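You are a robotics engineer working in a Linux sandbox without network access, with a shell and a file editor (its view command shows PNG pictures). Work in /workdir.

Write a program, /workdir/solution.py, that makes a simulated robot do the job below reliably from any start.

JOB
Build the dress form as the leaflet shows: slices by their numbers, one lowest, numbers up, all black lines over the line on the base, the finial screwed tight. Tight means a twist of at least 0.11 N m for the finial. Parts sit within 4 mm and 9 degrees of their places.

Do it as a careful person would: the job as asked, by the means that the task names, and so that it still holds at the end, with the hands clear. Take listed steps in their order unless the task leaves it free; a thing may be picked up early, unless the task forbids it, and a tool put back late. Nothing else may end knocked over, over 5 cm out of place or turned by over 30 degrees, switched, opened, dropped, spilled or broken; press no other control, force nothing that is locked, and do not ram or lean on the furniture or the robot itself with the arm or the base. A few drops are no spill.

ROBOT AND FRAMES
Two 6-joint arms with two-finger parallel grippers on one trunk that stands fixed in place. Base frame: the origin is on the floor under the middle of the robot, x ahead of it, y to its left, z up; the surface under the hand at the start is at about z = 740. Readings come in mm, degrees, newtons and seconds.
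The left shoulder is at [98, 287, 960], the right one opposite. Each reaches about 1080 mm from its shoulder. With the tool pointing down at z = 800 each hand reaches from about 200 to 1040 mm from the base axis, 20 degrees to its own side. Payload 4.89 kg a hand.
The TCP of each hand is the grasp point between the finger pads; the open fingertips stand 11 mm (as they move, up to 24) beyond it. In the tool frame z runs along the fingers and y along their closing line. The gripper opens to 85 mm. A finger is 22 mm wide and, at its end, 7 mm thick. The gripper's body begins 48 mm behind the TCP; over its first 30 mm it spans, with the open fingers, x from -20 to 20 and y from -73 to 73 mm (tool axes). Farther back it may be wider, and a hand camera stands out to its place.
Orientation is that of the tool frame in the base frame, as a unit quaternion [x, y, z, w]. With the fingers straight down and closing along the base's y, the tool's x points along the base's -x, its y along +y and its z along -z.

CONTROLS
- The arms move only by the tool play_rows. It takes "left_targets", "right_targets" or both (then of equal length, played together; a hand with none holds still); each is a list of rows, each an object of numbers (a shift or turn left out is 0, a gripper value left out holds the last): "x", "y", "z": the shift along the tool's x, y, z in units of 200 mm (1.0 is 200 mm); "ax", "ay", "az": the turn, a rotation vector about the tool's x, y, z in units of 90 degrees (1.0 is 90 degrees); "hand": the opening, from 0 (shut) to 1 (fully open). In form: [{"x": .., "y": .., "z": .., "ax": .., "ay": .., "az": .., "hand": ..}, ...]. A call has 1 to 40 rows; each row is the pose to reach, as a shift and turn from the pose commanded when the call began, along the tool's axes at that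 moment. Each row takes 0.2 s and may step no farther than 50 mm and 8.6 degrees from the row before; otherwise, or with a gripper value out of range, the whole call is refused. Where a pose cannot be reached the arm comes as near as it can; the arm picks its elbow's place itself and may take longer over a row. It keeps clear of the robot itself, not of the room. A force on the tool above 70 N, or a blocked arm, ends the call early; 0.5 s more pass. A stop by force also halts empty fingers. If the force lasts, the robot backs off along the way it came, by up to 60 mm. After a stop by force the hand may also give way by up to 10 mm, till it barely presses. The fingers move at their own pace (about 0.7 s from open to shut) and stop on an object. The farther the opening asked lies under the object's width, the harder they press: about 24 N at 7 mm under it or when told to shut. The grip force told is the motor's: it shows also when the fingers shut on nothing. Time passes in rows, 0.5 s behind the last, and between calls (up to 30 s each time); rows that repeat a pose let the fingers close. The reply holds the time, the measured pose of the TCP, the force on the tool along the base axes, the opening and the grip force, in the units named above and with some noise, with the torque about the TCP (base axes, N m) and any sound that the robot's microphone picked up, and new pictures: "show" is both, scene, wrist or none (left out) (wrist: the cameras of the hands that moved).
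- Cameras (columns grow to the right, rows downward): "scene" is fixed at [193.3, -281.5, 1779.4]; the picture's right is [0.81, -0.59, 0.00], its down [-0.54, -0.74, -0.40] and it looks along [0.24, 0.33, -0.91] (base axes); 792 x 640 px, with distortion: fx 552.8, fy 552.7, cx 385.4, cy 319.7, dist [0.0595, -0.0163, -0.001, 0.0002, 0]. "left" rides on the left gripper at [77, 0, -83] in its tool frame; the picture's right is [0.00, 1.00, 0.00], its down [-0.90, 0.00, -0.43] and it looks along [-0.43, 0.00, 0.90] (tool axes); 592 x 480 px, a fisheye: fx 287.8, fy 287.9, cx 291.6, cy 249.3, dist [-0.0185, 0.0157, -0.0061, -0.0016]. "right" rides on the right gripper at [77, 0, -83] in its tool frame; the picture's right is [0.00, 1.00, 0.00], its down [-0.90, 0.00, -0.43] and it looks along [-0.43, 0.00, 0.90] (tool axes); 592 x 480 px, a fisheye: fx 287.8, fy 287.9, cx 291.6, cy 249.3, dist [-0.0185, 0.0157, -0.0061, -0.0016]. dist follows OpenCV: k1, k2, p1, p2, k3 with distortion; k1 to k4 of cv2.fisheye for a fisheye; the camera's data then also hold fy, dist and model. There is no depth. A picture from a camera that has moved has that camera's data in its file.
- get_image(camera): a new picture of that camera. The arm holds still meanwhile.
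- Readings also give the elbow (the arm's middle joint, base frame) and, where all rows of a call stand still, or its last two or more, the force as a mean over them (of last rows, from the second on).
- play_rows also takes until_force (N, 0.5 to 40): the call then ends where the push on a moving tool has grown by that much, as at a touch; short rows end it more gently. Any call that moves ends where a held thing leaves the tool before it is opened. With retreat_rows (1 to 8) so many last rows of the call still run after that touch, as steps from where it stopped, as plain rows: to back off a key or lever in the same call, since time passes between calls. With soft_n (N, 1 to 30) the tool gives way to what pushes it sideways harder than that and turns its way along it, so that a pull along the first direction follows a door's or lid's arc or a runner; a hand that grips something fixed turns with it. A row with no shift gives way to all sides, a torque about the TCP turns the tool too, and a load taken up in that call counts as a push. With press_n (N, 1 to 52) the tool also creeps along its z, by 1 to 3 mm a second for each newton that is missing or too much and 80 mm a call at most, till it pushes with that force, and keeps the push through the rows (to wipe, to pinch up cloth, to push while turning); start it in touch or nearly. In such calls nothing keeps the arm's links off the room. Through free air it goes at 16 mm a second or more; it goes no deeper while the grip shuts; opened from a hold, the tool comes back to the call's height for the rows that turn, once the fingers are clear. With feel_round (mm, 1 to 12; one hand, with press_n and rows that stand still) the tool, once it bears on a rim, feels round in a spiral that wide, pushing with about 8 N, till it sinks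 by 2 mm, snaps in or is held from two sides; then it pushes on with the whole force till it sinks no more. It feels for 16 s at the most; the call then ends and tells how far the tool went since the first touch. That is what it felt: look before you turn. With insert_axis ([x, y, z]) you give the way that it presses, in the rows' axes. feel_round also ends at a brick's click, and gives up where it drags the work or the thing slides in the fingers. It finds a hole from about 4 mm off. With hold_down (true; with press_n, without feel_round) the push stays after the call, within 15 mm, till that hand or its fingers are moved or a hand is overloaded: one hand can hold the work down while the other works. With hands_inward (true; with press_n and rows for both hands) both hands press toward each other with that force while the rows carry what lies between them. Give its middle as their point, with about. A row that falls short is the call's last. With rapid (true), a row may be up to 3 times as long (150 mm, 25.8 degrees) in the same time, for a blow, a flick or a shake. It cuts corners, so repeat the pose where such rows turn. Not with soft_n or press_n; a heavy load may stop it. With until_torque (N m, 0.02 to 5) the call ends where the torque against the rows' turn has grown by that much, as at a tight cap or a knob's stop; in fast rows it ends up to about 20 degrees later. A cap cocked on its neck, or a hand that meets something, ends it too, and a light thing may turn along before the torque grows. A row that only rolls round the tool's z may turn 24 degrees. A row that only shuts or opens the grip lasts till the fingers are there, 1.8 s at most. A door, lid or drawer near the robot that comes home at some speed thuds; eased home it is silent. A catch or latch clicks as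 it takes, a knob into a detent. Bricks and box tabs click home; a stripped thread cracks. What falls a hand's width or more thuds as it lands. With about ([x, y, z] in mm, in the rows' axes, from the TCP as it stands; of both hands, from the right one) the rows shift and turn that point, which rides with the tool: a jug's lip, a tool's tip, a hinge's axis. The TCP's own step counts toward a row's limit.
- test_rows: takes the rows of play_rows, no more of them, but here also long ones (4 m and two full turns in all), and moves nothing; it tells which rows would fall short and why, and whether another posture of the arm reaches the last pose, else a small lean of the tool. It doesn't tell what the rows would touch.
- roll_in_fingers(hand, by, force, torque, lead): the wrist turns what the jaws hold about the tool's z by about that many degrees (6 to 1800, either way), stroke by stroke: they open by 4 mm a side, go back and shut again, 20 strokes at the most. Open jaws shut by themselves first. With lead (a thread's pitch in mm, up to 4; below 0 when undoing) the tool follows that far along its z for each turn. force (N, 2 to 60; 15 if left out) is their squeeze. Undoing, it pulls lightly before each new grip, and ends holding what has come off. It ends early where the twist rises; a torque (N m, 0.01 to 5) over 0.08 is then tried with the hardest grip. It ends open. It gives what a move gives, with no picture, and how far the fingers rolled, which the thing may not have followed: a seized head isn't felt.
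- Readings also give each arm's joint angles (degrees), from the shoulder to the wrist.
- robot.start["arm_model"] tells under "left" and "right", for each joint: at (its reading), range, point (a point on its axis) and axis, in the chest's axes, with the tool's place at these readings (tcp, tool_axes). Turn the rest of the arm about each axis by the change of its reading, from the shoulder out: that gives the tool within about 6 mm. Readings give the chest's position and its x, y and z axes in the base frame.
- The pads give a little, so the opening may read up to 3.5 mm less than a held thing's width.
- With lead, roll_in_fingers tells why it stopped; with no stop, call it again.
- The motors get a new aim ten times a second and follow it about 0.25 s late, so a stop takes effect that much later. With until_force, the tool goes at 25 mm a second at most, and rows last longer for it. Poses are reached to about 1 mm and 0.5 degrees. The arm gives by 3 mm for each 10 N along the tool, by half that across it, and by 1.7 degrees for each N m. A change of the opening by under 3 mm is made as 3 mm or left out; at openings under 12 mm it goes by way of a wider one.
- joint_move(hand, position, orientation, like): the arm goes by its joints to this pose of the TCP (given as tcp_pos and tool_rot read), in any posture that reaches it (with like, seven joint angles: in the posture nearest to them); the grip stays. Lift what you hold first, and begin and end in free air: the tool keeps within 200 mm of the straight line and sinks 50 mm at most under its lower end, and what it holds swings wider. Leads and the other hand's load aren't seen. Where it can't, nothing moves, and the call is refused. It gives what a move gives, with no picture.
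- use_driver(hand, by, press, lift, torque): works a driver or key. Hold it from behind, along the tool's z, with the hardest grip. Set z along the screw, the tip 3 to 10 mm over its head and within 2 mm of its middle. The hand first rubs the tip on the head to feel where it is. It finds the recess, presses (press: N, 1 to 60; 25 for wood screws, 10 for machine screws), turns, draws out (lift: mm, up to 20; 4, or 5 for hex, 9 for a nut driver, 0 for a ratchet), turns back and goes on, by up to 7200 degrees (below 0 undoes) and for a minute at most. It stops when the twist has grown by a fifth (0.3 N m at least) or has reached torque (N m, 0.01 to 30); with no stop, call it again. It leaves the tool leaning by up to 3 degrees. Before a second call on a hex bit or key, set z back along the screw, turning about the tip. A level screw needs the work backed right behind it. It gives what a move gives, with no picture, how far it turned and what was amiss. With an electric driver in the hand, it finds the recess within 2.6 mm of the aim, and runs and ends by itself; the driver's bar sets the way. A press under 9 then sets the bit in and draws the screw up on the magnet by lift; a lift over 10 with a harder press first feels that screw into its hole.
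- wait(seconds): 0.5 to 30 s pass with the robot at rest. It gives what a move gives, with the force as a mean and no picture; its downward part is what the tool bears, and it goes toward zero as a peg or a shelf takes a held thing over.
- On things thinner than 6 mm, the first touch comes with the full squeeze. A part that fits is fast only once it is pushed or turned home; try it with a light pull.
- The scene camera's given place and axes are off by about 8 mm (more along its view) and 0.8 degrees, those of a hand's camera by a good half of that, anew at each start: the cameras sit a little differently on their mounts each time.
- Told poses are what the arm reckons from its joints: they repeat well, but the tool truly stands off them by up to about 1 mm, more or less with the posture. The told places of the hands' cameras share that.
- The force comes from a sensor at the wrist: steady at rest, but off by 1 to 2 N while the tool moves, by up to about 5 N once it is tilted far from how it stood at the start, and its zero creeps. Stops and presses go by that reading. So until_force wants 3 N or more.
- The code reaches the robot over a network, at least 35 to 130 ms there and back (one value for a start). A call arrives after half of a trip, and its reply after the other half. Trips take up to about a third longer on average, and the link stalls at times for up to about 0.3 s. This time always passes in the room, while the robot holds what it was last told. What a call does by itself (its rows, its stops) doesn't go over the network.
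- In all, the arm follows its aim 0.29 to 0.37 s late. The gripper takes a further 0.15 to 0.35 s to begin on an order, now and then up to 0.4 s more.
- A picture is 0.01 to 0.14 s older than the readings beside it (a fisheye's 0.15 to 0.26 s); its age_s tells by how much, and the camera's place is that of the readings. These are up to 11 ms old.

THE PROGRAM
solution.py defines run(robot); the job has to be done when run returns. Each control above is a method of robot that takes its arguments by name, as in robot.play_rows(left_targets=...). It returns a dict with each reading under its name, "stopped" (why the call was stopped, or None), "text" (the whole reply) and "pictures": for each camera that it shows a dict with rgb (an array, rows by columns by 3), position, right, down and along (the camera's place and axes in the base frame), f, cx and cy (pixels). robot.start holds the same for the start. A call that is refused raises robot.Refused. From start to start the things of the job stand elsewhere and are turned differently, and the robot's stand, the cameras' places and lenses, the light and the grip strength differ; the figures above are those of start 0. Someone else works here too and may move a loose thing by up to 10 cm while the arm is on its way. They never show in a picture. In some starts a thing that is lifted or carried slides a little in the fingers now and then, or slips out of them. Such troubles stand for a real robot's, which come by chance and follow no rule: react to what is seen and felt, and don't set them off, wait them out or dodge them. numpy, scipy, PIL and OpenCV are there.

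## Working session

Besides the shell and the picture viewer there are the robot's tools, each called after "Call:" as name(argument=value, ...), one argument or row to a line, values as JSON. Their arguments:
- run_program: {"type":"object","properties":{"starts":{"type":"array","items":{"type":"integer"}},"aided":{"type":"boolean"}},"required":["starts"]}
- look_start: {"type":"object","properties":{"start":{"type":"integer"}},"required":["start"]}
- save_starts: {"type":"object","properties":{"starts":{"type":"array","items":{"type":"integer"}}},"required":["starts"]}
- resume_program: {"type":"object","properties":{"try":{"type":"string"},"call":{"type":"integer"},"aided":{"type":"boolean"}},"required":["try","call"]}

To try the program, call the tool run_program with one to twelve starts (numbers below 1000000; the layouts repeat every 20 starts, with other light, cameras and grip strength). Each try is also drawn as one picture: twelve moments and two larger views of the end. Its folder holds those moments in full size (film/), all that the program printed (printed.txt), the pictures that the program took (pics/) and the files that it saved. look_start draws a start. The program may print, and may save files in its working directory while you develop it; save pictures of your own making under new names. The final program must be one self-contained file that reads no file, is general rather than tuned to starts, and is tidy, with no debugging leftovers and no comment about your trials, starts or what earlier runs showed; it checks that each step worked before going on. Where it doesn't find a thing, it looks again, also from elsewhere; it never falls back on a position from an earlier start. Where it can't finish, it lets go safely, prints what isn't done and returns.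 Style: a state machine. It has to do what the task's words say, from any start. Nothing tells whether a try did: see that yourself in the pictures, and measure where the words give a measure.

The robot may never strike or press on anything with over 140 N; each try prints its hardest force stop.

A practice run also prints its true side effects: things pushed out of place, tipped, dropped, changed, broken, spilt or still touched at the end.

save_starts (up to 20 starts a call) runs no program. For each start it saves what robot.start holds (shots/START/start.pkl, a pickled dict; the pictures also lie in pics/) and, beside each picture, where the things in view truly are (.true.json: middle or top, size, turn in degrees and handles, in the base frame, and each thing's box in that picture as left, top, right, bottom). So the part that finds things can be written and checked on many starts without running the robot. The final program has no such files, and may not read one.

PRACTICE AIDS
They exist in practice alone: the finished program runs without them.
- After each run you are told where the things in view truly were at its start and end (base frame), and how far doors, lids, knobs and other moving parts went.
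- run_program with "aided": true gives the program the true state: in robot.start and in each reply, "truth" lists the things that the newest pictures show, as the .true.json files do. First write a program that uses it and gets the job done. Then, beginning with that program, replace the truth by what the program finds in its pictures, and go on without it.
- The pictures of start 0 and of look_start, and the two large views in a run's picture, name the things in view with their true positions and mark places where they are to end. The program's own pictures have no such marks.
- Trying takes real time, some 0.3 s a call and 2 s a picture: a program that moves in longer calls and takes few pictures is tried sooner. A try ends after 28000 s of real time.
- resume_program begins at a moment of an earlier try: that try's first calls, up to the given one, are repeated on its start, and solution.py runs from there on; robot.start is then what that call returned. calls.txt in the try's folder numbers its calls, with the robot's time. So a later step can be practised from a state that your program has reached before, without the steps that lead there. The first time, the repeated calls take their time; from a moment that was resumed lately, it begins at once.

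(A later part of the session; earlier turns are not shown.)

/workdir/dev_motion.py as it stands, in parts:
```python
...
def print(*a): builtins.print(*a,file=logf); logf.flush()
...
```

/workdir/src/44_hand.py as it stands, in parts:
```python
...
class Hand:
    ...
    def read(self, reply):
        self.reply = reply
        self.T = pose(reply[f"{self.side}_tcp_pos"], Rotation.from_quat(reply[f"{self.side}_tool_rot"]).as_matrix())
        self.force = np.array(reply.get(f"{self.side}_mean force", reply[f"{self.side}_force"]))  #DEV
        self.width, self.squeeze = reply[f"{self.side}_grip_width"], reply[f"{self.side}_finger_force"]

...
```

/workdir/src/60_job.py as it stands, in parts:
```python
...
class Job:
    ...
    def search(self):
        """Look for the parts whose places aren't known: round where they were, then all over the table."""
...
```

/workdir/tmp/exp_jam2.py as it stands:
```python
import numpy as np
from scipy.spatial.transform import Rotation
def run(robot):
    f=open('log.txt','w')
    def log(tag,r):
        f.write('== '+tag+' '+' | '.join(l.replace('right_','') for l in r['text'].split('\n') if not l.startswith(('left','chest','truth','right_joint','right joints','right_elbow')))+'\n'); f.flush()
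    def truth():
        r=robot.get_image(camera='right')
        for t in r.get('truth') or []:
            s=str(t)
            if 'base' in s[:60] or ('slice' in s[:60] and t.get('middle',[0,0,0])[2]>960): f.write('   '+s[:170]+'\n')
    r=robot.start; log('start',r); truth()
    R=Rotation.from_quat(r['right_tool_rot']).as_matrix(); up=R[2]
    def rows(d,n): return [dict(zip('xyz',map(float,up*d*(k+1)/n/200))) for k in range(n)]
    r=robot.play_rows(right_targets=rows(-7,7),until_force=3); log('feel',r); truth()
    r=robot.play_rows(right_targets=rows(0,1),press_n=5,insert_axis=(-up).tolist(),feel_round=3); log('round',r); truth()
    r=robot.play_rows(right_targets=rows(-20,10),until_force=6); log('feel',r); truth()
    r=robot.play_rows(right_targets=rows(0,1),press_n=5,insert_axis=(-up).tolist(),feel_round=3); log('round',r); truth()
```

```bash
cd /workdir && cp solution.py tmp/exp_jam2.py && cp tmp/final_v2.py solution.py && cat runs/026_start204/log.txt | cut -c1-520; cat src/46_planning.py
```

```text
== start clock: 765.0 | tcp_pos: [454.0, -147.5, 1034.8] | tool_rot: [0.879, -0.116, 0.458, 0.061] | force: [1.0, -1.4, -2.3] | torque: [0.05, -0.21, 0.15] | grip_width: 44.0 | finger_force: 6.0
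   {'name': 'dress form base', 'centre': [464.0, -147.0, 875.0], 'size': [116.0, 116.0, 270.0], 'yaw': -16.0, 'tilt': 0, 'foot_top_z': [740.0, 1010.0]}
== feel clock: 767.2 | tcp_pos: [454.0, -148.0, 1030.4] | tool_rot: [0.879, -0.116, 0.458, 0.061] | force: [0.9, -1.1, -1.8] | torque: [0.04, -0.16, 0.12] | grip_width: 44.0 | finger_force: 5.7 | stopped in row 7 (right hand): the force on the tool changed by as much as was asked; the commanded pose now lies on the row's line, as far along as the tool got
   {'name': 'dress form base', 'centre': [464.0, -147.0, 875.0], 'size': [116.0, 116.0, 270.0], 'yaw': -16.0, 'tilt': 0, 'foot_top_z': [740.0, 1010.0]}
== round clock: 770.6 | tcp_pos: [452.4, -148.2, 1018.3] | tool_rot: [0.878, -0.116, 0.461, 0.063] | force: [0.9, -1.3, -1.7] | mean force: [0.59, -2.22, -0.3] | torque: [0.03, -0.19, 0.11] | grip_width: 47.6 | finger_force: 19.7 | the right tool went since the first touch: [-0.5, -0.8, -11.5] | stopped in row 1 (right hand): it sank and bears again, or is held from two sides; the commanded pose is now the measured one
   {'name': 'dress form base', 'centre': [464.0, -147.0, 875.0], 'size': [116.0, 116.0, 270.0], 'yaw': -16.0, 'tilt': 0, 'foot_top_z': [740.0, 1010.0]}
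== feel clock: 772.0 | tcp_pos: [452.4, -148.2, 1018.2] | tool_rot: [0.878, -0.116, 0.461, 0.063] | force: [1.1, -0.6, -1.4] | torque: [0.01, -0.11, 0.11] | grip_width: 47.6 | finger_force: 19.6 | stopped in row 3 (right hand): the force on the tool changed by as much as was asked; the commanded pose now lies on the row's line, as far along as the tool got
   {'name': 'dress form base', 'centre': [464.0, -147.0, 875.0], 'size': [116.0, 116.0, 270.0], 'yaw': -16.0, 'tilt': 0, 'foot_top_z': [740.0, 1010.0]}
== round clock: 789.4 | tcp_pos: [453.8, -147.1, 1016.5] | tool_rot: [0.88, -0.091, 0.463, 0.055] | force: [-0.6, 0.1, 1.6] | mean force: [0.81, -1.18, 2.59] | torque: [-0.32, -0.14, -0.02] | grip_width: 47.6 | finger_force: 20.3 | the right tool went since the first touch: [1.4, 1.0, -2.0]
   {'name': 'dress form base', 'centre': [464.0, -145.0, 875.0], 'size': [116.0, 116.0, 270.0], 'yaw': -12.0, 'tilt': 1, 'foot_top_z': [740.0, 1011.0]}
# ----------------------------------------------------------------------------- planning

THREADING_LEAN = 55.0  # at this lean of the tool the rod passes between the fingers and clears the camera
HOVER = 45.0
STAND_FRONT, STAND_TOP = 156.0, 785.0  # the robot's own stand
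STEADY_RADIUS = 44.0  # where a hand holds the base down
GRIPS = {  # height of the grip on each part, and how far the pads reach below it
    "ball": (14, 10), "dish": (8, 6), "column": (22, 10), "plate": (5, 3.5), "neck": (7, 5.5), "cap": (4, 2.5),
    "finial": (18.5, 10), **{f"slice {number}": (6, 4.5) for number in range(1, 13)}}
PAD = level_grid((0, -19, 0), (PAD_HALF_WIDTH, 19), 0.5).reshape(-1, 3)[:, [0, 2, 1]]

# hold: the part's pose in the tool's frame; rest: how the part is turned when set down, or None if it is to be threaded
Grasp = namedtuple("Grasp", "hand hold opening rest")


def is_lengthwise(name, hold):
    """Whether a hold has the pads on the two ends of an oval part."""
    return bool(is_keyed(name) and abs(hold[1, 0]) > 0.7)


@lru_cache(maxsize=None)
def grip_span(name, lengthwise):
    """A part's size between the pads, and the point in the middle between them."""
    height, reach = GRIPS[name]
    z, length, half, shift, _ = SHAPES[name].rings.T
    levels = np.linspace(height - reach, min(height + 15, z[-1]), 30)
    low, high = np.interp(levels, z, shift - half).min(), np.interp(levels, z, shift + half).max()
    size = 2 * np.interp(levels, z, length).max() if lengthwise else high - low
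    return size, np.array([0, (low + high) / 2, height])


def grip_width(name, hold, spare=0.0):
    return min(grip_span(name, is_lengthwise(name, hold))[0] + spare, FULL_OPENING)


def hold_for(name, R, down, reach):
    """A part's pose in a tool that is turned by R against it, with the pads reaching this far down past the grip."""
    width, point = grip_span(name, is_lengthwise(name, R.T))
    depths = PAD @ unit((down @ R) * (1, 0, 1))
    spot = PAD[np.abs(depths - depths.max() + reach) < 0.4].mean(0) + fingertip(width) * UP
    return inverse(pose(point - R @ spot, R))


def pad_contact(name, hold):
    """How much of a part's height lies between the pads."""
    heights = np.arange(0.25, SHAPES[name].height, 0.5)
    x, _, z = apply(hold, heights[:, None] * UP).T
    return 0.5 * ((np.abs(x) < PAD_HALF_WIDTH) & (z < fingertip(grip_width(name, hold)))).sum()


def threading_hold(name, direction):
    """The hold for putting a part on the rod: from the side, but the finial from above."""
    return hold_for(name, tool_axes(direction, 0 if name == "finial" else THREADING_LEAN), -UP, GRIPS[name][1])


def turns_of(name):
    """The directions, in a part's frame, from which it can be taken."""
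    return (0, 180) if is_keyed(name) else range(0, 360, 20)


class Planner:
    """Chooses grasps, places and routes that keep an arm clear of the room and of the other, waiting arm."""

    def __init__(self, room, hands):
        self.room, self.hands = room, hands
        self.failed = []  # tool poses that turned out not to work
        self.checks = 0  # how many poses have been checked, which bounds the searches

    def other(self, hand):
        return self.hands[hand is self.hands[0]]

    def is_untried(self, T):
        return all(max(gap(T, tool)) > 8 for tool in self.failed)

    @staticmethod
    def links(hand, T):
        """The joint angles at a pose, and centres and radii of spheres round the arm; None out of reach."""
        solution = hand.arm.solve(T)
        if solution is None or hand.arm.slack(solution[0]) < 4:
            return None
        joints, (shoulder, upper, elbow, end, knuckle, wrist) = solution
        runs = [(shoulder, upper, 7, 62), (elbow, end, 7, 52), (end, knuckle, 3, 60), (wrist, wrist, 1, 58),
                (wrist, apply(T, -115 * UP), 4, 42)]
        return (joints, np.concatenate([np.linspace(a, b, count) for a, b, count, _ in runs]),
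                np.concatenate([np.full(count, radius) for *_, count, radius in runs]))

    def clearance(self, hand, T, opening, without=(), hold=None):
        """The least room round an arm at a pose; below zero where it collides or cannot be.

        The things named in without don't count for the gripper; with a hold, the first of them is carried in it.
        """
        links, room = self.links(hand, T), self.room
        self.checks += 1
        if links is None:
            return -99.0
        _, centres, radii = links
        gripper = apply(T, np.concatenate(gripper_pieces(round(opening))))
        if (gripper[:, 2] - MAT_HEIGHT * (room.off_mats(gripper) < 2)).min() < room.table + 0.9:
            return -1.0
        carried = [] if hold is None else [apply(T @ hold, SHAPES[without[0]].wall[:, ::4]).reshape(-1, 3)]
        points = np.concatenate([centres, gripper] + carried)
        radii = np.concatenate([radii, np.zeros(len(points) - len(radii))])
        others = self.other(hand).line
        outer, outer_radii = points[14::4], radii[14::4]
        own = np.concatenate([centres[:10], np.linspace(centres[0] - 250 * UP, centres[0], 4)])
        return min(room.clearance(points, radii, without),
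                   room.clearance(centres, radii[:len(centres)], room.loose) if "form" in without else np.inf,
                   (centres[:, 2] - radii[:len(centres)]).min() - room.table - MAT_HEIGHT - 10,
                   (np.maximum(points[:, 0] - STAND_FRONT, points[:, 2] - STAND_TOP) - radii)[7:].min(),
                   (cdist(points[:len(centres)], others).min(1) - radii[:len(centres)]).min() - 90,
                   (cdist(outer, others).min(1) - outer_radii).min() - 90,
                   (cdist(outer[1:], own).min(1) - outer_radii[1:]).min() - 88)

    def leg_is_clear(self, hand, A, B, *outfit):
        ends = [self.clearance(hand, T, *outfit) for T in (A, B)]
        mm, degrees = gap(A, B)
        count = int(max(mm / 14, degrees / 4)) + 2
        before, most = hand.arm.solve(A), 5 if degrees < 1 and abs(A[2, 3] - B[2, 3]) > 0.95 * mm else 14
        for share in np.arange(1, count + 1) / count:
            T = hand.arm.between(A, B, share)
            needed = min(most, ends[0] + 0.1 * share * mm, max(ends[1], 2) + 0.1 * (1 - share) * mm) - 1.5
            if self.clearance(hand, T, *outfit) < needed:
                return False
            now = hand.arm.solve(T)
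            if now is None or (before is not None and np.abs(now[0] - before[0]).max() > 30):
                return False
            before = now
        return True

    def routes(self, hand, start, goal, opening, without=(), hold=None):
        """Lists of poses by way of which a hand gets to a goal, the simplest first."""
        if self.clearance(hand, goal, opening, without, hold) < 1:
            return

        def raised(T, height):
            return shifted(T, max(0, self.room.table + height - T[2, 3]) * UP)

        ways = [[]] + [[raised(T, height) for T in ends] for height in (130, 220, 350)
                       for ends in ((goal,), (start,), (start, goal))]
        for x, y, lift in product((500, 650), (200, 0, 350), (350, 0)):
            middle = pose((x, y * hand.arm.mirror[1] * -1, self.room.table + 380), tool_axes(180, 0))
            ways.append([raised(start, lift), middle, raised(goal, lift)])
        back = start @ pose(-70 * UP)
        ways += [[back], [back, raised(back, 350)], [back, raised(back, 350), raised(goal, 350)]]
        for way in ways:
            poses = [start] + [T for T in way if min(max(gap(T, start)), max(gap(T, goal))) > 1] + [goal]
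            if all(self.leg_is_clear(hand, A, B, opening, without, hold) for A, B in zip(poses, poses[1:])):
                yield poses[1:]

    def pick_room(self, hand, name, T, hold):
        """The room for taking a part that lies at T, and the opening to come with."""
        tool, options = T @ inverse(hold), [(-99.0, FULL_OPENING)]
        closed = self.clearance(hand, tool, grip_width(name, hold), [name])
        for spare in (22, 11) if closed > 0 else ():
            opening = grip_width(name, hold, spare)
            rooms = [self.clearance(hand, shifted(tool, lift * UP), opening, [name]) for lift in (0, 20, HOVER)]
            options.append((min(closed, *rooms, opening - grip_width(name, hold)), opening))
        return max(options)

    def threading_room(self, hand, name, hold, seat):
        """The room for taking a held part down the rod, looking at the rod first and leaving afterwards."""
        heights = np.linspace(self.room.next_seat(), ROD_TOP + 10, 6)
        tools = [self.room.base @ pose(z * UP) @ seat @ inverse(hold) for z in heights]
        tools += [tools[0] @ pose(-70 * UP), *lookouts(name, tools[-1])]
        joints = [hand.arm.solve(T) for T in tools]
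        if any(solution is None for solution in joints) or np.ptp([solution[0][5] for solution in joints]) > 90:
            return -99.0
        slack = min(hand.arm.slack(solution[0]) for solution in joints)
        return min([2 * slack] + [self.clearance(hand, T, grip_width(name, hold, 14), ["form", name]) for T in tools])

    def rated_seats(self, hand, name, hold):
        """(room, turn on the rod) of the ways to thread a part so held, roomiest first."""
        yaws = (0,) if is_slice(name) else (0, 180) if is_keyed(name) else range(0, 360, 20)
        seats = [pose(rotation=turn(UP, yaw)) for yaw in yaws]
        rated = [(self.threading_room(hand, name, hold, seat), seat) for seat in seats]
        return sorted((entry for entry in rated if entry[0] > 6), key=lambda entry: -entry[0])

    def seats(self, hand, name, hold):
        """Turns on the rod for a held part: roomy ones that need little turning of the hand first."""
        def cost(entry):
            return gap(hand.aim, self.room.base @ entry[1] @ inverse(hold))[1] / 12 - min(entry[0], 45)
        return [seat for _, seat in sorted(self.rated_seats(hand, name, hold), key=cost)]

    def direct_grasps(self, name, T, needed=4):
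        """Grasps on a part that lies level at T with which it can be threaded, best first."""
        grasps = []
        for hand, direction in product(self.hands, turns_of(name)):
            hold = threading_hold(name, direction)
            pick, opening = self.pick_room(hand, name, T, hold)
            if pick > needed:
                rated = self.rated_seats(hand, name, hold) if is_keyed(name) else [(30, None)]
                if rated:
                    score = min(pick, 16) + min(rated[0][0], 30) / 3 - self.effort(hand, T @ inverse(hold))
                    grasps.append((score, Grasp(hand, hold, opening, None)))
        return [grasp for _, grasp in sorted(grasps, key=lambda entry: -entry[0])]

    @staticmethod
    def effort(hand, T):
        """A small cost for reaching across to the other side and for coming near a joint's end."""
        return max(0, T[1, 3] * hand.arm.mirror[1]) / 30 + max(0, 25 - hand.arm.slack(hand.arm.solve(T)[0])) / 5

    def righting_grasps(self, name, T, needed=2):
        """Grasps on a part, however it lies, for setting it down elsewhere, upright if that can be; best first."""
        grasps, down, wall = [], -T[2, :3], SHAPES[name].wall
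        deepest = GRIPS[name][1] if tilt(T) < 60 else min(10.5, (wall @ down).max() - GRIPS[name][0] * down[2] - 1.5)
        directions = (0, 90, 180, 270) if is_keyed(name) else azimuth(down) + np.array(turns_of(name))
        for hand, direction, lean in product(self.hands, directions, (0, 15, -15, 30, -30, 45, 60)):
            jaws = heading(direction - 90)
            if abs(jaws @ down) > 0.45:
                continue
            z = turn(jaws, lean) @ unit(down - jaws * (jaws @ down))
            R = np.column_stack([np.cross(jaws, z), jaws, z])
            left = leftover_tilt(R)
            rest = turn(jaws, -left)
            if abs(left) > (20 if tilt(T) < 130 else 95 if name in ON_SIDE else 75):
                left, rest = 120, T[:3, :3] if tilt(T) < 130 else swing(T[:3, 2], -UP) @ T[:3, :3]
            for reach in np.arange(deepest, 0, -2)[:4]:
                hold = hold_for(name, R, down, reach)
                gripper = apply(inverse(hold), np.concatenate(gripper_pieces(round(grip_width(name, hold)))))
                below = max(0, (wall @ rest[2]).min() + 1.2 - (gripper @ rest[2]).min())
                hold = hold @ pose(-below * rest[2])
                pick, opening = self.pick_room(hand, name, T, hold)
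                if pick > needed and (below < 1 or pad_contact(name, hold) > 3):
                    cost = (abs(left) / 2 + abs(lean) / 15 + 12 * abs(jaws @ down) + 15 * is_lengthwise(name, hold)
                            + below + self.effort(hand, T @ inverse(hold)))
                    grasps.append((min(pick, 16) + 2 * min(reach, 6) - cost, Grasp(hand, hold, opening, rest)))
                    break
        return [grasp for _, grasp in sorted(grasps, key=lambda entry: -entry[0])]

    def free_spots(self, name):
        """Level places with room for a part, those in front of the base first."""
        room, radius = self.room, SHAPES[name].radius
        spots = level_grid(room.base[:3, 3] + (-60, 0, 0), (150, 400), 25.0).reshape(-1, 3).astype(float)
        spots = spots[np.abs(room.off_mats(spots)) > radius + 18]
        spots[:, 2] += MAT_HEIGHT * (room.off_mats(spots) < 0)
        spots = sorted(spots, key=lambda spot: np.linalg.norm(spot - room.base[:3, 3] + (140, 0, 0)))
        return (spot for spot in spots if room.clearance(spot[None] + 6 * UP, np.array([radius]), [name]) > 25)

    def places(self, hand, name, hold, rest, onward):
        """Poses at which a held part can be set down; with onward, only those that suit its next step."""
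        shape, opening = SHAPES[name], grip_width(name, hold, 16)

        def roomy(needed):
            for spot in islice(self.free_spots(name), 0, 45, 3):
                turned = (pose(spot, turn(UP, yaw) @ rest) for yaw in range(0, 360, 30))
                tools = (shifted(T, -self.room.height_over(shape, T) * UP) @ inverse(hold) for T in turned)
                tools = [tool for tool in tools if all(
                    self.clearance(hand, shifted(tool, lift * UP), opening, [name]) > needed for lift in (1, HOVER))]
                for tool in sorted(tools, key=lambda tool: self.effort(hand, tool) + gap(hand.aim, tool)[1] / 60):
                    yield tool @ hold

        for needed in (14, 5):
            most = self.checks + 5000
            for T in takewhile(lambda _: self.checks < most, roomy(needed)):
                if not onward or self.leads_on(name, T, needed):
                    yield T

    def leads_on(self, name, T, needed):
        """Whether a part set down at T can be threaded from there or, if it lies on its side, be raised further."""
        if tilt(T) > 45:
            return any(grasp.rest[2, 2] > T[2, 2] + 0.2 and self.reaches(name, T, grasp)
                       for grasp in self.righting_grasps(name, shifted(T, -1.5 * (tilt(T) < 130) * UP), needed)[:3])
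        level = levelled(SHAPES[name], T, self.room)
        return self.workable(name, level, self.direct_grasps(name, level, needed)[:3]) is not None

    def first_in_reach(self, hand, name, hold, start, goals):
        return next((goal for goal in islice(goals, 5) if self.is_untried(goal[1])
                     and any(self.routes(hand, start, goal[1], grip_width(name, hold), [name], hold))), None)

    def place_for(self, hand, name, hold, rest, start, onward=True):
        """Where a part so held can be set down, and the tool's pose over that place; or None."""
        goals = ((T, shifted(T @ inverse(hold), HOVER * UP)) for T in self.places(hand, name, hold, rest, onward))
        return self.first_in_reach(hand, name, hold, start, goals)

    def seat_for(self, hand, name, hold, start):
        """How a part so held can be turned on the rod, and the tool's pose for looking at the rod first; or None."""
        top = self.room.base @ pose((ROD_TOP + 10) * UP)
        goals = ((seat, lookouts(name, top @ seat @ inverse(hold))[0]) for seat in self.seats(hand, name, hold))
        return self.first_in_reach(hand, name, hold, start, goals)

    def reaches(self, name, T, grasp):
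        """Whether a hand has a route from its home to where it hovers for this grasp."""
        over = shifted(T @ inverse(grasp.hold), HOVER * UP)
        return any(self.routes(grasp.hand, grasp.hand.home, over, grasp.opening, [name]))

    def workable(self, name, T, grasps, onward=True):
        """The first of these grasps for which there are routes to the part and onward with it, or None."""
        for grasp in grasps:
            hand, hold, _, rest = grasp
            over = shifted(T @ inverse(hold), HOVER * UP)
            if self.reaches(name, T, grasp) and (self.seat_for(hand, name, hold, over) if rest is None
                                                 else self.place_for(hand, name, hold, rest, over, onward)):
                return grasp
        return None

    def best_grasp(self, name, T):
        """For threading if the part lies well, else for setting it down where it does; None if it can't be taken."""
        def untried(grasps):
            return [grasp for grasp in grasps if self.is_untried(T @ inverse(grasp.hold))]

        grasp = self.workable(name, T, untried(self.direct_grasps(name, T))[:6]) if is_level(T) else None
        for onward in (True, False):
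            grasp = grasp or self.workable(name, T, untried(self.righting_grasps(name, T))[:9], onward)
        if grasp is None and self.failed:
            self.failed = []
            return self.best_grasp(name, T)
        return grasp

    def steadying_poses(self, hand):
        """Poses in which a hand's shut fingertips rest on the base's rim, roomiest first."""
        rated, height = [], np.interp(STEADY_RADIUS, *BASE.rings[:0:-1, 1::-1].T)
        for toward, lean in product(range(0, 360, 15), (50, 60)):
            R, spot = tool_axes(toward, lean), self.room.base[:3, 3] - STEADY_RADIUS * heading(toward) + height * UP
            T = pose(spot - R @ (-PAD_HALF_WIDTH, 0, fingertip(0)), R)
            room = self.clearance(hand, shifted(T, HOVER * UP), 0)
            if room > 5 and self.clearance(hand, T, 0, ["form"]) > 11:
                aside = abs(wrapped(toward - 60 * hand.arm.mirror[1]))
                rated.append((min(room, 15) - aside / 10 - self.effort(hand, T), T))
        return [T for _, T in sorted(rated, key=lambda entry: -entry[0])]


def leftover_tilt(R):
    """How far a part still leans when a tool that is turned by R against it leans as far as the table allows."""
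    lean = np.degrees(np.arctan2(R[2, 0], -R[2, 2]))
    if -56 <= lean <= 62:
        return float(min(lean + 36, 0))
    return float(min(wrapped(lean - 62), wrapped(lean + 48), key=abs))


def lookouts(name, T):
    """Two poses from which a tool that is to be at T sees the rod past the part it holds."""
    back = (SHAPES[name].radius + 36) * unit(T[:3, 0] * (1, 1, 0))
    return [shifted(T, aside * T[:3, 1] - back) for aside in (-28, 28)]
```

```bash
cd /workdir && cat off.py lib.py dev_tail.py; cat mk.sh final.sh
```

```text
import os; os.environ['OMP_NUM_THREADS']='1'
import glob, sys
exec(open('/workdir/head_dev.py').read())
for _f in sorted(glob.glob('/workdir/src/*.py')): exec(compile(open(_f).read(),_f,'exec'))
from dev import loadpic, truth, mont
import dev
np.set_printoptions(precision=2,suppress=True,linewidth=180)
DEBUG=False
def note(*a):
    if DEBUG: print(*a)
def snap(*a,**k): pass
def keep_room(*a): pass
def vec(T): return np.concatenate([T[:3,3],Rotation.from_matrix(T[:3,:3]).as_rotvec(degrees=True)])
def as_view(d):
    v=View.__new__(View); v.__dict__.update(d); return v
def load(run,n):
    d,T=pickle.load(open(f'/workdir/runs/{run}/s{n:03d}.pkl','rb')); return as_view(d),T
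def snaps(run,pat): return [(int(os.path.basename(f)[1:4]),os.path.basename(f)[5:-4]) for f in sorted(glob.glob(f'/workdir/runs/{run}/s???_{pat}.jpg'))]
class Fake:
    class Refused(Exception): pass
    def __init__(s,n): s.start=dev.start(n%20)
    def test_rows(s,**k): return {'text':'','stopped':None}
def clocks(run): return sorted(float(f.split('state_')[1][:-4]) for f in glob.glob(f'/workdir/runs/{run}/state_*.pkl'))
def job_at(run,clock):
    job=Job(Fake(int(run.split('start')[1]))); c=min(clocks(run),key=lambda c:abs(c-clock))
    room,hands,k,grasp,job.seat,job.last_seen,state=pickle.load(open(f'/workdir/runs/{run}/state_{c}.pkl','rb'))
    job.room.__dict__.update(room); job.hand=job.hands[k]; job.grasp=grasp and Grasp(job.hands[grasp[0]],*grasp[1:])
    for h,d in zip(job.hands,hands): h.__dict__.update(d); h.T=h.aim
    return job
def room_at(run,n=None):
    f=sorted(glob.glob(f'/workdir/runs/{run}/room*.pkl'))[0] if n is None else f'/workdir/runs/{run}/room{n:03d}.pkl'
    d,m,vs=pickle.load(open(f,'rb')); r=Room([0,0,2000]); r.__dict__.update(d); return r,[as_view(v) for v in vs]
def overlay(v,things,c,mm=30,size=300):
    c=np.array(c,float); uv=v.project(c); d=np.linalg.norm(c-v.eye); h=mm/d*v.focal[0]; k=size/2/h
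    M=np.array([[k,0,size/2-uv[0]*k],[0,k,size/2-uv[1]*k]])
    rgb=v.rgb[:,:,::-1].copy(); rgb[v.hidden>0,2]=np.maximum(rgb[v.hidden>0,2],90)
    im=cv2.warpAffine(rgb,M,(size,size),flags=cv2.INTER_CUBIC)
    im=(255*(im/255.)**0.7).astype(np.uint8)
    for sh,T in things:
        P=apply(T,sh.edges(apply(inverse(T),v.eye))[0])
        for p in (v.project(P)-uv)*k+size/2: cv2.circle(im,(int(p[0]*16),int(p[1]*16)),12,(0,255,0),-1,cv2.LINE_AA,4)
    return im
def grid(ims,cols,out='/workdir/tmp/a.png'):
    ims=list(ims); h,w=ims[0].shape[:2]; ims+= [np.zeros_like(ims[0])]*(-len(ims)%cols)
    cv2.imwrite(out,np.vstack([np.hstack(ims[i:i+cols]) for i in range(0,len(ims),cols)]))
def label(im,t): cv2.putText(im,str(t),(3,14),cv2.FONT_HERSHEY_SIMPLEX,0.45,(0,0,255),1,cv2.LINE_AA); return im
import glob
exec(open('/workdir/head_dev.py').read())
for _f in sorted(glob.glob('/workdir/src/[1-4]*.py')): exec(compile(open(_f).read(),_f,'exec'))
from dev import *
def vec(T): return np.concatenate([T[:3,3],Rotation.from_matrix(T[:3,:3]).as_rotvec(degrees=True)])
def survey(run):
    V={'left':[],'right':[],'scene':[]}
    for f in sorted(glob.glob(run+'/pics/*.png')):
        c=f.split('_')[-1][:-4]; v=View(loadpic(f)); v.file=f
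        if c!='scene': v.hidden[295:,:215]=1; v.hidden[295:,375:]=1; v.hidden[415:]=1
        V[c].append(v)
    return V
np.set_printoptions(precision=2,suppress=True,linewidth=160)
import os
MOUNTS=pickle.load(open('/workdir/tmp/mounts.pkl','rb'))
def calibrated(s):
    V=survey(f'/workdir/runs/004_start{s}')
    for side in ('left','right'):
        for v in V[side]: v.T=v.told@MOUNTS['004',s,side]
    return V
def closeups(s):
    out=[]
    for t,c,p,r in pickle.load(open(f'/workdir/runs/005_start{s}/log.pkl','rb')):
        v=View(p); v.T=v.told@MOUNTS['005',s,c]; v.hidden[295:,:215]=1; v.hidden[295:,375:]=1; v.hidden[415:]=1; out.append((t,v))
    return out
def overlay(v,things,c,mm=30,size=330,dots=True):
    c=np.array(c,float); uv=v.project(c); d=np.linalg.norm(c-v.eye); h=mm/d*v.focal[0]; k=size/2/h
    M=np.array([[k,0,size/2-uv[0]*k],[0,k,size/2-uv[1]*k]])
    rgb=v.rgb[:,:,::-1].copy(); rgb[v.hidden>0,2]=np.maximum(rgb[v.hidden>0,2],90)
    im=cv2.warpAffine(rgb,M,(size,size),flags=cv2.INTER_CUBIC)
    im=(255*(im/255.)**0.7).astype(np.uint8)
    for sh,T in things:
        P=apply(T,sh.edges(apply(inverse(T),v.eye))[0])
        for p in (v.project(P)-uv)*k+size/2: cv2.circle(im,(int(p[0]*16),int(p[1]*16)),16,(0,255,0),-1,cv2.LINE_AA,4)
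    return im
def tilt(T): return angle_between(T[:3,2],UP)
DEBUG=False
def note(*a):
    if DEBUG: print(*a)
def room_of(s):
    f=f'/workdir/tmp/room{s}.pkl'; V=calibrated(s); views=V['left'][1:]+V['right'][1:]; r=Room([0,0,2000])
    if os.path.exists(f): r.__dict__.update(pickle.load(open(f,'rb'))); return r,views
    B=find_base(views,740); r.base=pose(B[:3,3],turn(UP,find_line(B,best_views(views,B[:3,3],8))[0]+90)); r.mats=find_mats(views,B); r.leaflet=find_leaflet(views,B); r.wall=find_wall(views,B)
    pickle.dump(r.__dict__,open(f,'wb')); return r,views
import os
np.set_printoptions(precision=2, suppress=True, linewidth=200)
_log = open('log.txt', 'w'); _n = [0]; _t0 = time.time()
def note(*a):
    print(*a, file=_log); _log.flush()
def vec(T): return np.concatenate([T[:3, 3], Rotation.from_matrix(T[:3, :3]).as_rotvec(degrees=True)])
def snap(tag, v, things, T, mm=45, size=300):
    c = apply(T, (0, 0, 6)); uv = v.project(c); k = size / 2 / (mm / np.linalg.norm(c - v.eye) * v.focal[0])
    rgb = v.rgb[:, :, ::-1].copy(); rgb[v.hidden > 0, 2] = np.maximum(rgb[v.hidden > 0, 2], 70)
    im = cv2.warpAffine(rgb, np.array([[k, 0, size / 2 - uv[0] * k], [0, k, size / 2 - uv[1] * k]]), (size, size), flags=cv2.INTER_CUBIC)
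    im = (255 * (im / 255.) ** 0.7).astype(np.uint8)
    for sh, P in things:
        for p in (v.project(apply(P, sh.edges(apply(inverse(P), v.eye))[0])) - uv) * k + size / 2:
            cv2.circle(im, (int(p[0] * 16), int(p[1] * 16)), 12, (0, 255, 0), -1, cv2.LINE_AA, 4)
    _n[0] += 1; cv2.imwrite(f"s{_n[0]:03d}_{tag.replace(' ', '_')}.jpg", im)
    pickle.dump(({k: x for k, x in v.__dict__.items() if k != 'tones'}, T), open(f"s{_n[0]:03d}.pkl", 'wb'))
    note('   snap', _n[0])
def keep_room(job):
    _n[0] += 1
    pickle.dump((job.room.__dict__, [h.mount for h in job.hands], [{k: x for k, x in v.__dict__.items() if k != 'tones'} for v in job.views[:18]]), open(f'room{_n[0]:03d}.pkl', 'wb'))
RESUME = None
def dev_state(job, state, keep=False):
    clock = max(h.reply['clock'] for h in job.hands)
    if not keep: note(f"== {job.name} {state.__name__} {clock} cpu {time.process_time():.0f}")
    if keep or state.__name__ in ('plan', 'steady'):
        hands = [{k: getattr(h, k) for k in ('mount', 'aim', 'opening', 'part', 'hold')} for h in job.hands]
        grasp = job.grasp and (job.hands.index(job.grasp.hand), *job.grasp[1:])
        pickle.dump((job.room.__dict__, hands, job.hands.index(job.hand), grasp, job.seat, job.last_seen, state.__name__), open(f"state_{clock}.pkl", 'wb'))
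def dev_resume(job):
    if RESUME:
        clock = job.robot.start['clock']; import glob
        f = min(glob.glob(f'/workdir/runs/{RESUME}/state_*.pkl'), key=lambda f: abs(float(f.split('state_')[1][:-4]) - clock)); note('resume', f, clock)
        room, hands, k, grasp, job.seat, job.last_seen, state = pickle.load(open(f, 'rb'))
        job.room.__dict__.update(room); job.hand = job.hands[k]; job.origin = job.hand.home; job.grasp = grasp and Grasp(job.hands[grasp[0]], *grasp[1:])
        for h, d in zip(job.hands, hands): h.__dict__.update(d)
        return getattr(job, state)
#!/bin/sh
# dev build: ./mk.sh [extra.py]
cat head_dev.py src/*.py dev_tail.py $1 > solution.py; python3 -m py_compile solution.py
#!/bin/sh
# final build into $1 (default solution.py)
out=${1:-solution.py}
cat head.py src/*.py | grep -v '#DEV$' | python3 -c "import sys; print(sys.stdin.read().rstrip())" > $out; python3 -m py_compile $out
```

```bash
cd /workdir && cat src/30_shapes.py src/32_parts.py; for r in runs/014_* runs/015_*; do echo "$r $(grep -c BLOCKED $r/log.txt) $(grep -c CAUGHT $r/log.txt) $(grep -c '^rel\| rel ' $r/log.txt)"; done
```

```text
# ----------------------------------------------------------------------------- shapes and their fit to pictures

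def circle_mark(radius, z, facing=1):
    """Edge points (place, tangent, inside's brightness, facing) of a circle on a flat face."""
    count = max(16, int(2 * radius))
    a = np.arange(count) * 2 * np.pi / count
    step = 2 * np.pi * radius / count
    return [(radius * c, radius * s, z, -s * step, c * step, 0, 0, facing) for c, s in zip(np.cos(a), np.sin(a))]


def box_mark(x0, x1, y0, y1, z, shade, sides=(0, 1, 2, 3), facing=1):
    """Edge points of a rectangle on a flat face; shade tells whether it is lighter (1) or darker (-1)."""
    corners = np.array([[x0, y0, z], [x1, y0, z], [x1, y1, z], [x0, y1, z], [x0, y0, z]])
    points = []
    for side in sides:
        start, run = corners[side], corners[side + 1] - corners[side]
        count = max(2, int(np.linalg.norm(run) / 2))
        points += [(*(start + run * (k + 1) / (count + 1)), *(run / count), shade, facing) for k in range(count)]
    return points


class Shape:
    """A thing in its own frame: the origin is the lower end of its hole and z runs up the hole.

    Its wall is lofted through rings (height, half length, half width, shift along y, squareness).
    """

    def __init__(self, rings, marks=()):
        self.rings = np.array([ring if len(ring) == 5 else (*ring, ring[1], 0, 2) for ring in rings], float)
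        self.marks = np.array(marks, float).reshape(-1, 8)
        self.height = self.rings[-1, 0]
        self.radius = self.rings[:, 1].max()
        self.footprint = 4 * self.radius * self.rings[:, 2].max()
        z, a, b, shift, power = self.rings.T[:, :, None]
        angles = np.arange(48) * np.pi / 24
        scale = (np.abs(np.cos(angles)) ** power + np.abs(np.sin(angles)) ** power) ** (-1 / power)
        self.wall = np.stack([a * np.cos(angles) * scale, shift + b * np.sin(angles) * scale, z + 0 * scale], -1)
        self.around = (np.roll(self.wall, -1, 1) - np.roll(self.wall, 1, 1)) / 2
        self.rise = np.diff(self.wall, axis=0)
        lid = np.broadcast_to(UP, (1, 48, 3))
        self.normals = np.concatenate([-lid, unit(np.cross(self.around[1:] + self.around[:-1], self.rise)), lid])
        self.sharp = (self.normals[1:] * self.normals[:-1]).sum(-1) < 0.6
        self.middle = np.array([0, 0, self.height / 2])
        self.solid = np.concatenate([self.wall[:, ::2] * (share, share, 1) for share in (1, 0.7, 0.4)]).reshape(-1, 3)

    def scaled(self, long, wide):
        """The same shape pressed together to these shares of its length and width."""
        return Shape(self.rings * (1, long, wide, wide, 1), self.marks * (long, wide, 1, long, wide, 1, 1, 1))

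    def distance(self, points):
        """About how far these points lie outside the shape; below zero inside it."""
        z = points[..., 2]
        a, b, shift, power = (np.interp(z, self.rings[:, 0], column) for column in self.rings.T[1:])
        x, y = np.abs(points[..., 0]) + 1e-6, np.abs(points[..., 1] - shift)
        size = ((x / a) ** power + (y / b) ** power) ** (1 / power)
        return np.maximum(np.hypot(x, y) * (1 - 1 / size), np.maximum(self.rings[0, 0] - z, z - self.height))

    def edges(self, eye):
        """Outline, creases and marks seen from the eye: places, tangents as long as their share, and shades."""
        facing = (self.normals * (eye - np.concatenate([self.wall[:1], self.wall]))).sum(-1)
        below, above = facing[:-1] > 0, facing[1:] > 0
        shown = (below != above) | (below & above & self.sharp)
        points, tangents = [self.wall[shown]], [self.around[shown]]
        here, beside = facing[1:-1], np.roll(facing[1:-1], -1, 1)
        for band, k in zip(*np.nonzero((here > 0) != (beside > 0))):
            share = here[band, k] / (here[band, k] - beside[band, k])
            foot, head = self.wall[band:band + 2, k] * (1 - share) + self.wall[band:band + 2, (k + 1) % 48] * share
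            count = int(np.clip(np.linalg.norm(head - foot) / 2, 1, 40))
            points.append(foot + (head - foot) * (np.arange(count)[:, None] + 0.5) / count)
            tangents.append(np.tile((head - foot) / count, (count, 1)))
        points, tangents = np.concatenate(points), np.concatenate(tangents)
        sight = points[:, None] + unit(eye - points)[:, None] * np.array([1.5, 4, 7, 11, 17, 26, 40])[:, None]
        clear = (self.distance(sight) > -0.3).all(1)
        marks = self.marks[(unit(eye - self.marks[:, :3])[:, 2] * self.marks[:, 7]) > 0.25]
        return (np.concatenate([points[clear], marks[:, :3]]), np.concatenate([tangents[clear], marks[:, 3:6]]),
                np.concatenate([np.zeros(clear.sum()), marks[:, 6]]))


class Assembly:
    """Shapes that are fitted as one, each with its pose in their common frame."""

    def __init__(self, members):
        self.members = members

    def edges(self, eye):
        found = [(T, *shape.edges(apply(inverse(T), eye))) for shape, T in self.members]
        placed = [(apply(T, points), tangents @ T[:3, :3].T, shades) for T, points, tangents, shades in found]
        return tuple(map(np.concatenate, zip(*placed)))


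def trace(shape, T, view, reach):
    """Search across each edge of the shape, up to reach mm, for the picture's edge.

    Each row holds: place, direction of search, offset found (mm), its clarity (0 to 1), pixel size, length in pixels.
    """
    points, tangents, shades = shape.edges(apply(inverse(T), view.eye))
    points, tangents = apply(T, points), tangents @ T[:3, :3].T
    pixel = np.linalg.norm(points - view.eye, axis=1) / view.focal[0]
    across = np.cross(tangents, unit(points - view.eye))
    length = np.linalg.norm(across, axis=1) / pixel
    span = max(2, int(round(reach / pixel.mean()))) if len(points) else 2
    steps = np.arange(-span - 2, span + 3)
    pixels = view.project(points[:, None] + (unit(across) * pixel[:, None])[:, None] * steps[:, None])
    seen = view.sees(pixels[:, span:span + 5:2]).all(1)
    if seen.sum() < 4:
        return np.zeros((0, 10))
    points, across, shades, pixel, length, pixels = (a[seen] for a in (points, across, shades, pixel, length, pixels))
    tones = view.sample(pixels)
    rgb = np.exp(tones)
    slope = np.linalg.norm(rgb[:, 2:] - rgb[:, :-2], axis=2)
    change = tones[:, 3:-1] - tones[:, 1:-3]
    light = change.mean(2)
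    contrast = np.hypot(light, 2.5 * change.std(2))
    before, peak, after = slope[:, :-2], slope[:, 1:-1], slope[:, 2:]
    clarity = contrast / (contrast + 0.12) * (contrast > 0.03)
    clarity *= (peak >= before) & (peak > after) & (shades[:, None] * light >= 0) & view.sees(pixels[:, 2:-2])
    chosen = (clarity * np.exp(-0.7 * (steps[2:-2] / span) ** 2)).argmax(1)
    before, peak, after, clarity = (a[np.arange(len(chosen)), chosen] for a in (before, peak, after, clarity))
    offset = chosen - span + np.clip((after - before) / (2 * (2 * peak - before - after) + 1e-6), -0.5, 0.5)
    return np.column_stack([points, unit(across), offset * pixel, clarity, pixel, length])


def support(rows):
    """How much of the searched outline lies on clear edges (0 to 1)."""
    offset, clarity, pixel, length = rows[:, 6:].T
    return float((clarity * np.exp(-(offset / (0.25 + 0.7 * pixel)) ** 2)) @ length / (length.sum() + 20))


def fit(shape, T, views, reaches=(5, 3, 1.5, 1, 1), spread=(20, 20, 20, 20, 20, 20), pivot=None, axes=None):
    """Move a shape's pose until its edges lie on those of the pictures; returns the pose and its support.

    Spread says how far the pose is expected to move: along and about these axes, in mm and degrees.
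    """
    pivot = shape.middle if pivot is None else pivot
    frame = np.kron(np.eye(2), np.eye(3) if axes is None else axes)
    stiffness, moved = frame / np.square(spread) @ frame.T, np.zeros(6)
    for reach in reaches:
        rows = np.concatenate([trace(shape, T, view, reach) for view in views] + [np.zeros((0, 10))])
        centre = apply(T, pivot)
        offset, clarity, pixel, length = rows[:, 6:].T
        slopes = np.column_stack([rows[:, 3:6], np.cross(rows[:, :3] - centre, rows[:, 3:6]) * np.pi / 180])
        v = np.zeros(6)
        for tolerance in (reach, reach / 2, reach / 4, reach / 4):
            weight = clarity ** 2 * np.minimum(length, 8) / (4 * pixel) ** 2
            weight = weight / (1 + ((offset - slopes @ v) / (tolerance + 0.5 * pixel)) ** 2) ** 2
            v = np.linalg.solve(slopes.T @ (weight[:, None] * slopes) + stiffness,
                                slopes.T @ (weight * offset) - stiffness @ moved)
        moved += v
        T = pose(centre) @ nudge(v) @ pose(-centre) @ T
    return T, support(np.concatenate([trace(shape, T, view, 1) for view in views] + [np.zeros((0, 10))]))


def best(fits):
    """The (pose, support) pair with the most support."""
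    return max(fits, key=lambda result: result[1])


# ----------------------------------------------------------------------------- the kit (mm)

SLOT_LENGTH, SLOT_WIDTH, BORE = 12.6, 6.6, 14.0
SLICE_HEIGHT, SQUARENESS, DISH_FLOOR = 11.92, 2.29, 3.0
BODY_SECTIONS = [  # half length, half width and shift of the body between one slice and the next
    (35.3, 22.6, 1.2), (37.5, 24.9, 2.1), (36.5, 24.3, 2.0), (34.0, 22.35, 1.05), (29.5, 19.55, 0.0),
    (25.8, 17.5, -0.7), (26.7, 17.8, -0.6), (29.3, 19.9, -0.85), (31.75, 23.9, -3.4), (33.5, 24.9, -3.6),
    (35.0, 21.8, -1.0), (38.7, 17.75, 0.5), (18.7, 14.0, 0.5)]
BASE_TOP, ROD_SHOULDER, ROD_TOP, PITCH = 20.0, 257.0, 269.8, 1.0


def label_box(number):
    return (6.7, 17.0, -5.0, 5.0) if number == 12 else (6.75, 24.0, -7.55, 7.55)


def slot_marks(height, shade, sides=(0, 1, 2, 3), chamfer=0.0):
    x, y = SLOT_LENGTH / 2 + chamfer, SLOT_WIDTH / 2 + chamfer
    box = (-x, x, -y, y)
    return box_mark(*box, height, shade, sides) + box_mark(*box, 0, 0, facing=-1)


def bore_marks(height):
    return circle_mark(BORE / 2, height) + circle_mark(BORE / 2, 0, -1)


def slice_shape(number):
    lower, upper = BODY_SECTIONS[number - 1:number + 1]
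    marks = (slot_marks(SLICE_HEIGHT, -1, (0, 2, 3)) + box_mark(*label_box(number), SLICE_HEIGHT, 1)
             + box_mark(-1.33, 1.33, upper[2] - upper[1], -5.1, SLICE_HEIGHT, -1, (1, 2, 3)))
    return Shape([(0, *lower, SQUARENESS), (SLICE_HEIGHT, *upper, SQUARENESS)], marks)


SHAPES = {
    "ball": Shape([(0, 12.8), (3, 12.6), (7, 15.2), (10.5, 16.6), (14, 17.3), (17.5, 16.7), (21, 15.4), (25.2, 13.0),
                   (28, 12.8)], bore_marks(28)),
    "dish": Shape([(0, 14), (3.9, 27.9), (12, 28.4)],
                  circle_mark(26.4, 12) + circle_mark(BORE / 2, DISH_FLOOR) + circle_mark(BORE / 2, 0, -1)),
    "column": Shape([(0, 13.9), (2.7, 13.9), (4.7, 12.8), (17.5, 11.6), (29.2, 10.7), (31.2, 12.5), (35, 12.5)],
                    bore_marks(35)),
    "plate": Shape([(0, 33.4, 20.4, 0, 2.3), (1.6, 34.6, 21.7, 0, 2.3), (9, 34.4, 21.4, 0, 2.3)],
                   slot_marks(9, -1, chamfer=0.5)),
    **{f"slice {number}": slice_shape(number) for number in range(1, 13)},
    "neck": Shape([(0, 12.4), (13.5, 12.4)], bore_marks(13.5)),
    "cap": Shape([(0, 13.1), (7.2, 13.9), (9, 7.2)], bore_marks(9)),
    "finial": Shape([(0, 8.7), (8.5, 8.4)] + [(18.5 + 13.3 * np.sin(a), 13.3 * np.cos(a))
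                                              for a in np.radians(np.arange(-37.5, 85, 15))]),
}
BASE = Shape([(0, 57.6), (8.7, 57.6), (12.1, 53.4), (16, 30), (18, 8)])
ROD = Shape([(0, 6.7), (ROD_TOP, 6.7)])


def rod_end(lowest):
    """The rod above a height: a flat bar that tapers to the threaded stud."""
    bar = [(lowest, 6, 2.9, 0, 30), (ROD_SHOULDER, 6, 2.9, 0, 30), (261.8, 3, 2.8, 0, 30)]
    stud = [(261.9, 2.95), (ROD_TOP - 0.7, 2.95), (ROD_TOP, 2.5)]
    return Shape(bar + stud if lowest < ROD_SHOULDER else stud)


runs/014_start0 0 0 19
runs/014_start18 3 0 14
runs/014_start21 1 0 19
runs/014_start30 0 0 2
runs/014_start31 2 0 19
runs/014_start32 0 0 19
runs/014_start33 3 0 19
runs/014_start35 1 0 19
runs/014_start37 3 1 14
runs/014_start39 2 0 19
runs/014_start5 0 0 19
runs/014_start9 4 0 19
runs/015_start10 4 0 19
runs/015_start17 5 1 19
runs/015_start18 2 0 19
runs/015_start22 3 0 19
runs/015_start23 2 1 19
runs/015_start24 5 0 19
runs/015_start26 1 0 19
runs/015_start27 0 0 19
runs/015_start28 1 0 19
runs/015_start30 2 0 19
runs/015_start34 1 0 20
runs/015_start37 6 0 20
```

```bash
cd /workdir && python3 - <<'EOF'
import glob,re
for r in sorted(glob.glob('runs/01[45]_*')):
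    L=open(r+'/log.txt').read().split('\n'); part=''
    for i,l in enumerate(L):
        if l.startswith('=='): part=' '.join(l.split()[1:3])
        if l.startswith(('BLOCKED','CAUGHT')):
            t0=float(re.search(r" t (\d+\.\d)",L[i-1]).group(1)); n=L[i+1]; t1=float(re.search(r" t (\d+\.\d)",n).group(1))
            w=re.search(r"first touch: (\[.*?\])",n); ww=re.search(r" w (\S+ \S+)",L[i-1]).group(1)
            why=n[n.find(f't {t1}')+len(f't {t1}'):]; why=re.sub(r'stopped in row \d \(\w+ hand\): ','',why); why=re.sub(r'the \w+ tool went.*','',why)
            print(r[5:],part,l,'w',ww,'dt',round(t1-t0,1),w and w.group(1),why[:34])
EOF
```

```text
014_start18 plate thread BLOCKED at 270.7 w 44.1 16.0 dt 9.1 [0.4, 4.4, -53.4]   
014_start18 slice 1 BLOCKED at 268.2 w 47.3 4.8 dt 12.7 None   
014_start18 slice 9 BLOCKED at 268.5 w 47.6 3.7 dt 20.0 [-0.5, 0.7, -8.7]  it sank and bears again, or is he
014_start21 slice 10 BLOCKED at 268.3 w 45.6 6.8 dt 24.8 [0.4, 0.1, -0.1]   
014_start31 slice 6 BLOCKED at 267.8 w 32.0 10.9 dt 12.8 None   
014_start31 slice 11 BLOCKED at 269.1 w 36.9 15.2 dt 24.2 [-0.2, -0.3, -0.6]   
014_start33 slice 1 BLOCKED at 269.5 w 45.5 6.2 dt 12.7 None   
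014_start33 slice 2 BLOCKED at 268.4 w 46.0 6.6 dt 12.7 None   
014_start33 slice 9 BLOCKED at 249.7 w 48.8 4.8 dt 20.5 [-0.5, 1.1, -53.0]   
014_start35 slice 9 BLOCKED at 268.2 w 47.6 4.4 dt 24.7 [0.3, 0.7, -0.6]   
014_start37 slice 4 BLOCKED at 267.9 w 41.6 4.7 dt 12.7 None   
014_start37 slice 7 BLOCKED at 268.3 w 37.2 4.4 dt 8.7 [-0.3, 0.2, -11.1]  it sank and bears again, or is he
014_start37 slice 7 BLOCKED at 246.1 w 39.6 12.4 dt 13.6 [-1.2, -0.7, -10.2]  it sank and bears again, or is he
014_start37 slice 7 CAUGHT at 228.5 w 39.6 12.8 dt 6.5 [-0.2, 0.2, -13.8]  it sank and bears again, or is he
014_start39 slice 8 BLOCKED at 267.9 w 43.7 7.2 dt 12.6 None   
014_start39 slice 12 BLOCKED at 268.0 w 29.6 14.8 dt 22.8 [-0.8, -0.3, -0.6]   
014_start9 slice 1 BLOCKED at 268.7 w 45.6 5.7 dt 12.7 None   
014_start9 slice 4 BLOCKED at 267.7 w 40.5 5.8 dt 12.7 None   
014_start9 slice 6 BLOCKED at 268.4 w 32.9 6.7 dt 12.7 None   
014_start9 slice 9 BLOCKED at 268.4 w 46.0 5.7 dt 24.7 [0.3, -0.1, -1.2]   
015_start10 slice 1 BLOCKED at 268.1 w 46.8 5.1 dt 12.6 None   
015_start10 slice 3 BLOCKED at 268.5 w 43.6 9.7 dt 12.6 None   
015_start10 slice 7 BLOCKED at 267.3 w 35.6 11.2 dt 11.3 [0.5, 0.3, -57.2]   
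015_start10 slice 10 BLOCKED at 268.1 w 44.8 10.7 dt 9.3 [-0.3, 0.3, -54.9]  it sank and bears again, or is he
015_start17 slice 3 BLOCKED at 269.1 w 44.0 7.1 dt 12.6 None   
015_start17 slice 4 BLOCKED at 268.7 w 41.5 3.1 dt 12.6 None   
015_start17 slice 7 BLOCKED at 267.8 w 35.5 8.1 dt 12.7 None   
015_start17 slice 9 BLOCKED at 245.9 w 50.5 23.3 dt 5.6 [-0.6, -0.3, -6.1]  it sank and bears again, or is he
015_start17 slice 9 CAUGHT at 240.5 w 50.5 23.5 dt 24.6 [-0.2, 1.6, -1.9]   
015_start17 slice 12 BLOCKED at 268.2 w 32.5 3.5 dt 6.4 [-0.5, -0.5, -43.4]  it sank and bears again, or is he
015_start18 slice 3 BLOCKED at 268.3 w 44.4 8.2 dt 12.7 None   
015_start18 slice 5 BLOCKED at 268.3 w 36.5 4.8 dt 12.7 None   
015_start22 slice 4 BLOCKED at 269.4 w 41.2 4.5 dt 12.8 None   
015_start22 slice 6 BLOCKED at 242.6 w 36.0 35.2 dt 10.8 [0.2, -0.1, -49.2]   
015_start22 slice 10 BLOCKED at 269.3 w 44.9 8.8 dt 12.7 None   
015_start23 slice 2 BLOCKED at 248.9 w 49.9 11.1 dt 10.6 [0.1, -0.2, -43.8]   
015_start23 slice 2 CAUGHT at 128.9 w 49.9 11.7 dt 24.7 [0.1, -0.1, -1.5]   
015_start23 slice 7 BLOCKED at 268.5 w 37.7 4.5 dt 12.7 None   
015_start24 slice 1 BLOCKED at 268.0 w 45.2 7.9 dt 12.8 None   
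015_start24 slice 2 BLOCKED at 268.1 w 46.7 4.1 dt 12.7 None   
015_start24 slice 3 BLOCKED at 268.1 w 45.2 3.5 dt 12.8 None   
015_start24 slice 10 BLOCKED at 268.1 w 44.7 9.5 dt 11.2 [-0.7, 0.1, -47.8]   
015_start24 slice 11 BLOCKED at 268.1 w 38.3 8.7 dt 9.1 [-0.3, -0.3, -43.1]  it sank and bears again, or is he
015_start26 slice 3 BLOCKED at 268.7 w 44.0 8.8 dt 12.7 None   
015_start28 slice 3 BLOCKED at 268.2 w 45.2 5.0 dt 12.7 None   
015_start30 slice 10 BLOCKED at 268.6 w 46.0 6.9 dt 24.8 [0.3, -0.2, 0.0]   
015_start30 slice 11 BLOCKED at 267.7 w 40.8 3.3 dt 22.7 [0.1, 1.4, -0.4]   
015_start34 slice 5 BLOCKED at 268.6 w 35.2 7.2 dt 12.7 None   
015_start37 slice 1 BLOCKED at 268.7 w 47.6 3.5 dt 12.7 None   
015_start37 slice 3 BLOCKED at 271.3 w 45.6 3.6 dt 3.3 [0.0, -0.8, -10.6]  it sank and bears again, or is he
015_start37 slice 3 BLOCKED at 260.2 w 47.6 8.8 dt 9.6 [-0.6, -0.4, -10.9]  it sank and bears again, or is he
015_start37 slice 3 BLOCKED at 259.5 w 47.6 9.1 dt 13.9 [-1.0, 0.0, -65.3]   
015_start37 slice 4 BLOCKED at 268.8 w 41.6 4.0 dt 12.7 None   
015_start37 slice 6 BLOCKED at 268.8 w 32.4 12.3 dt 12.7 None   
```

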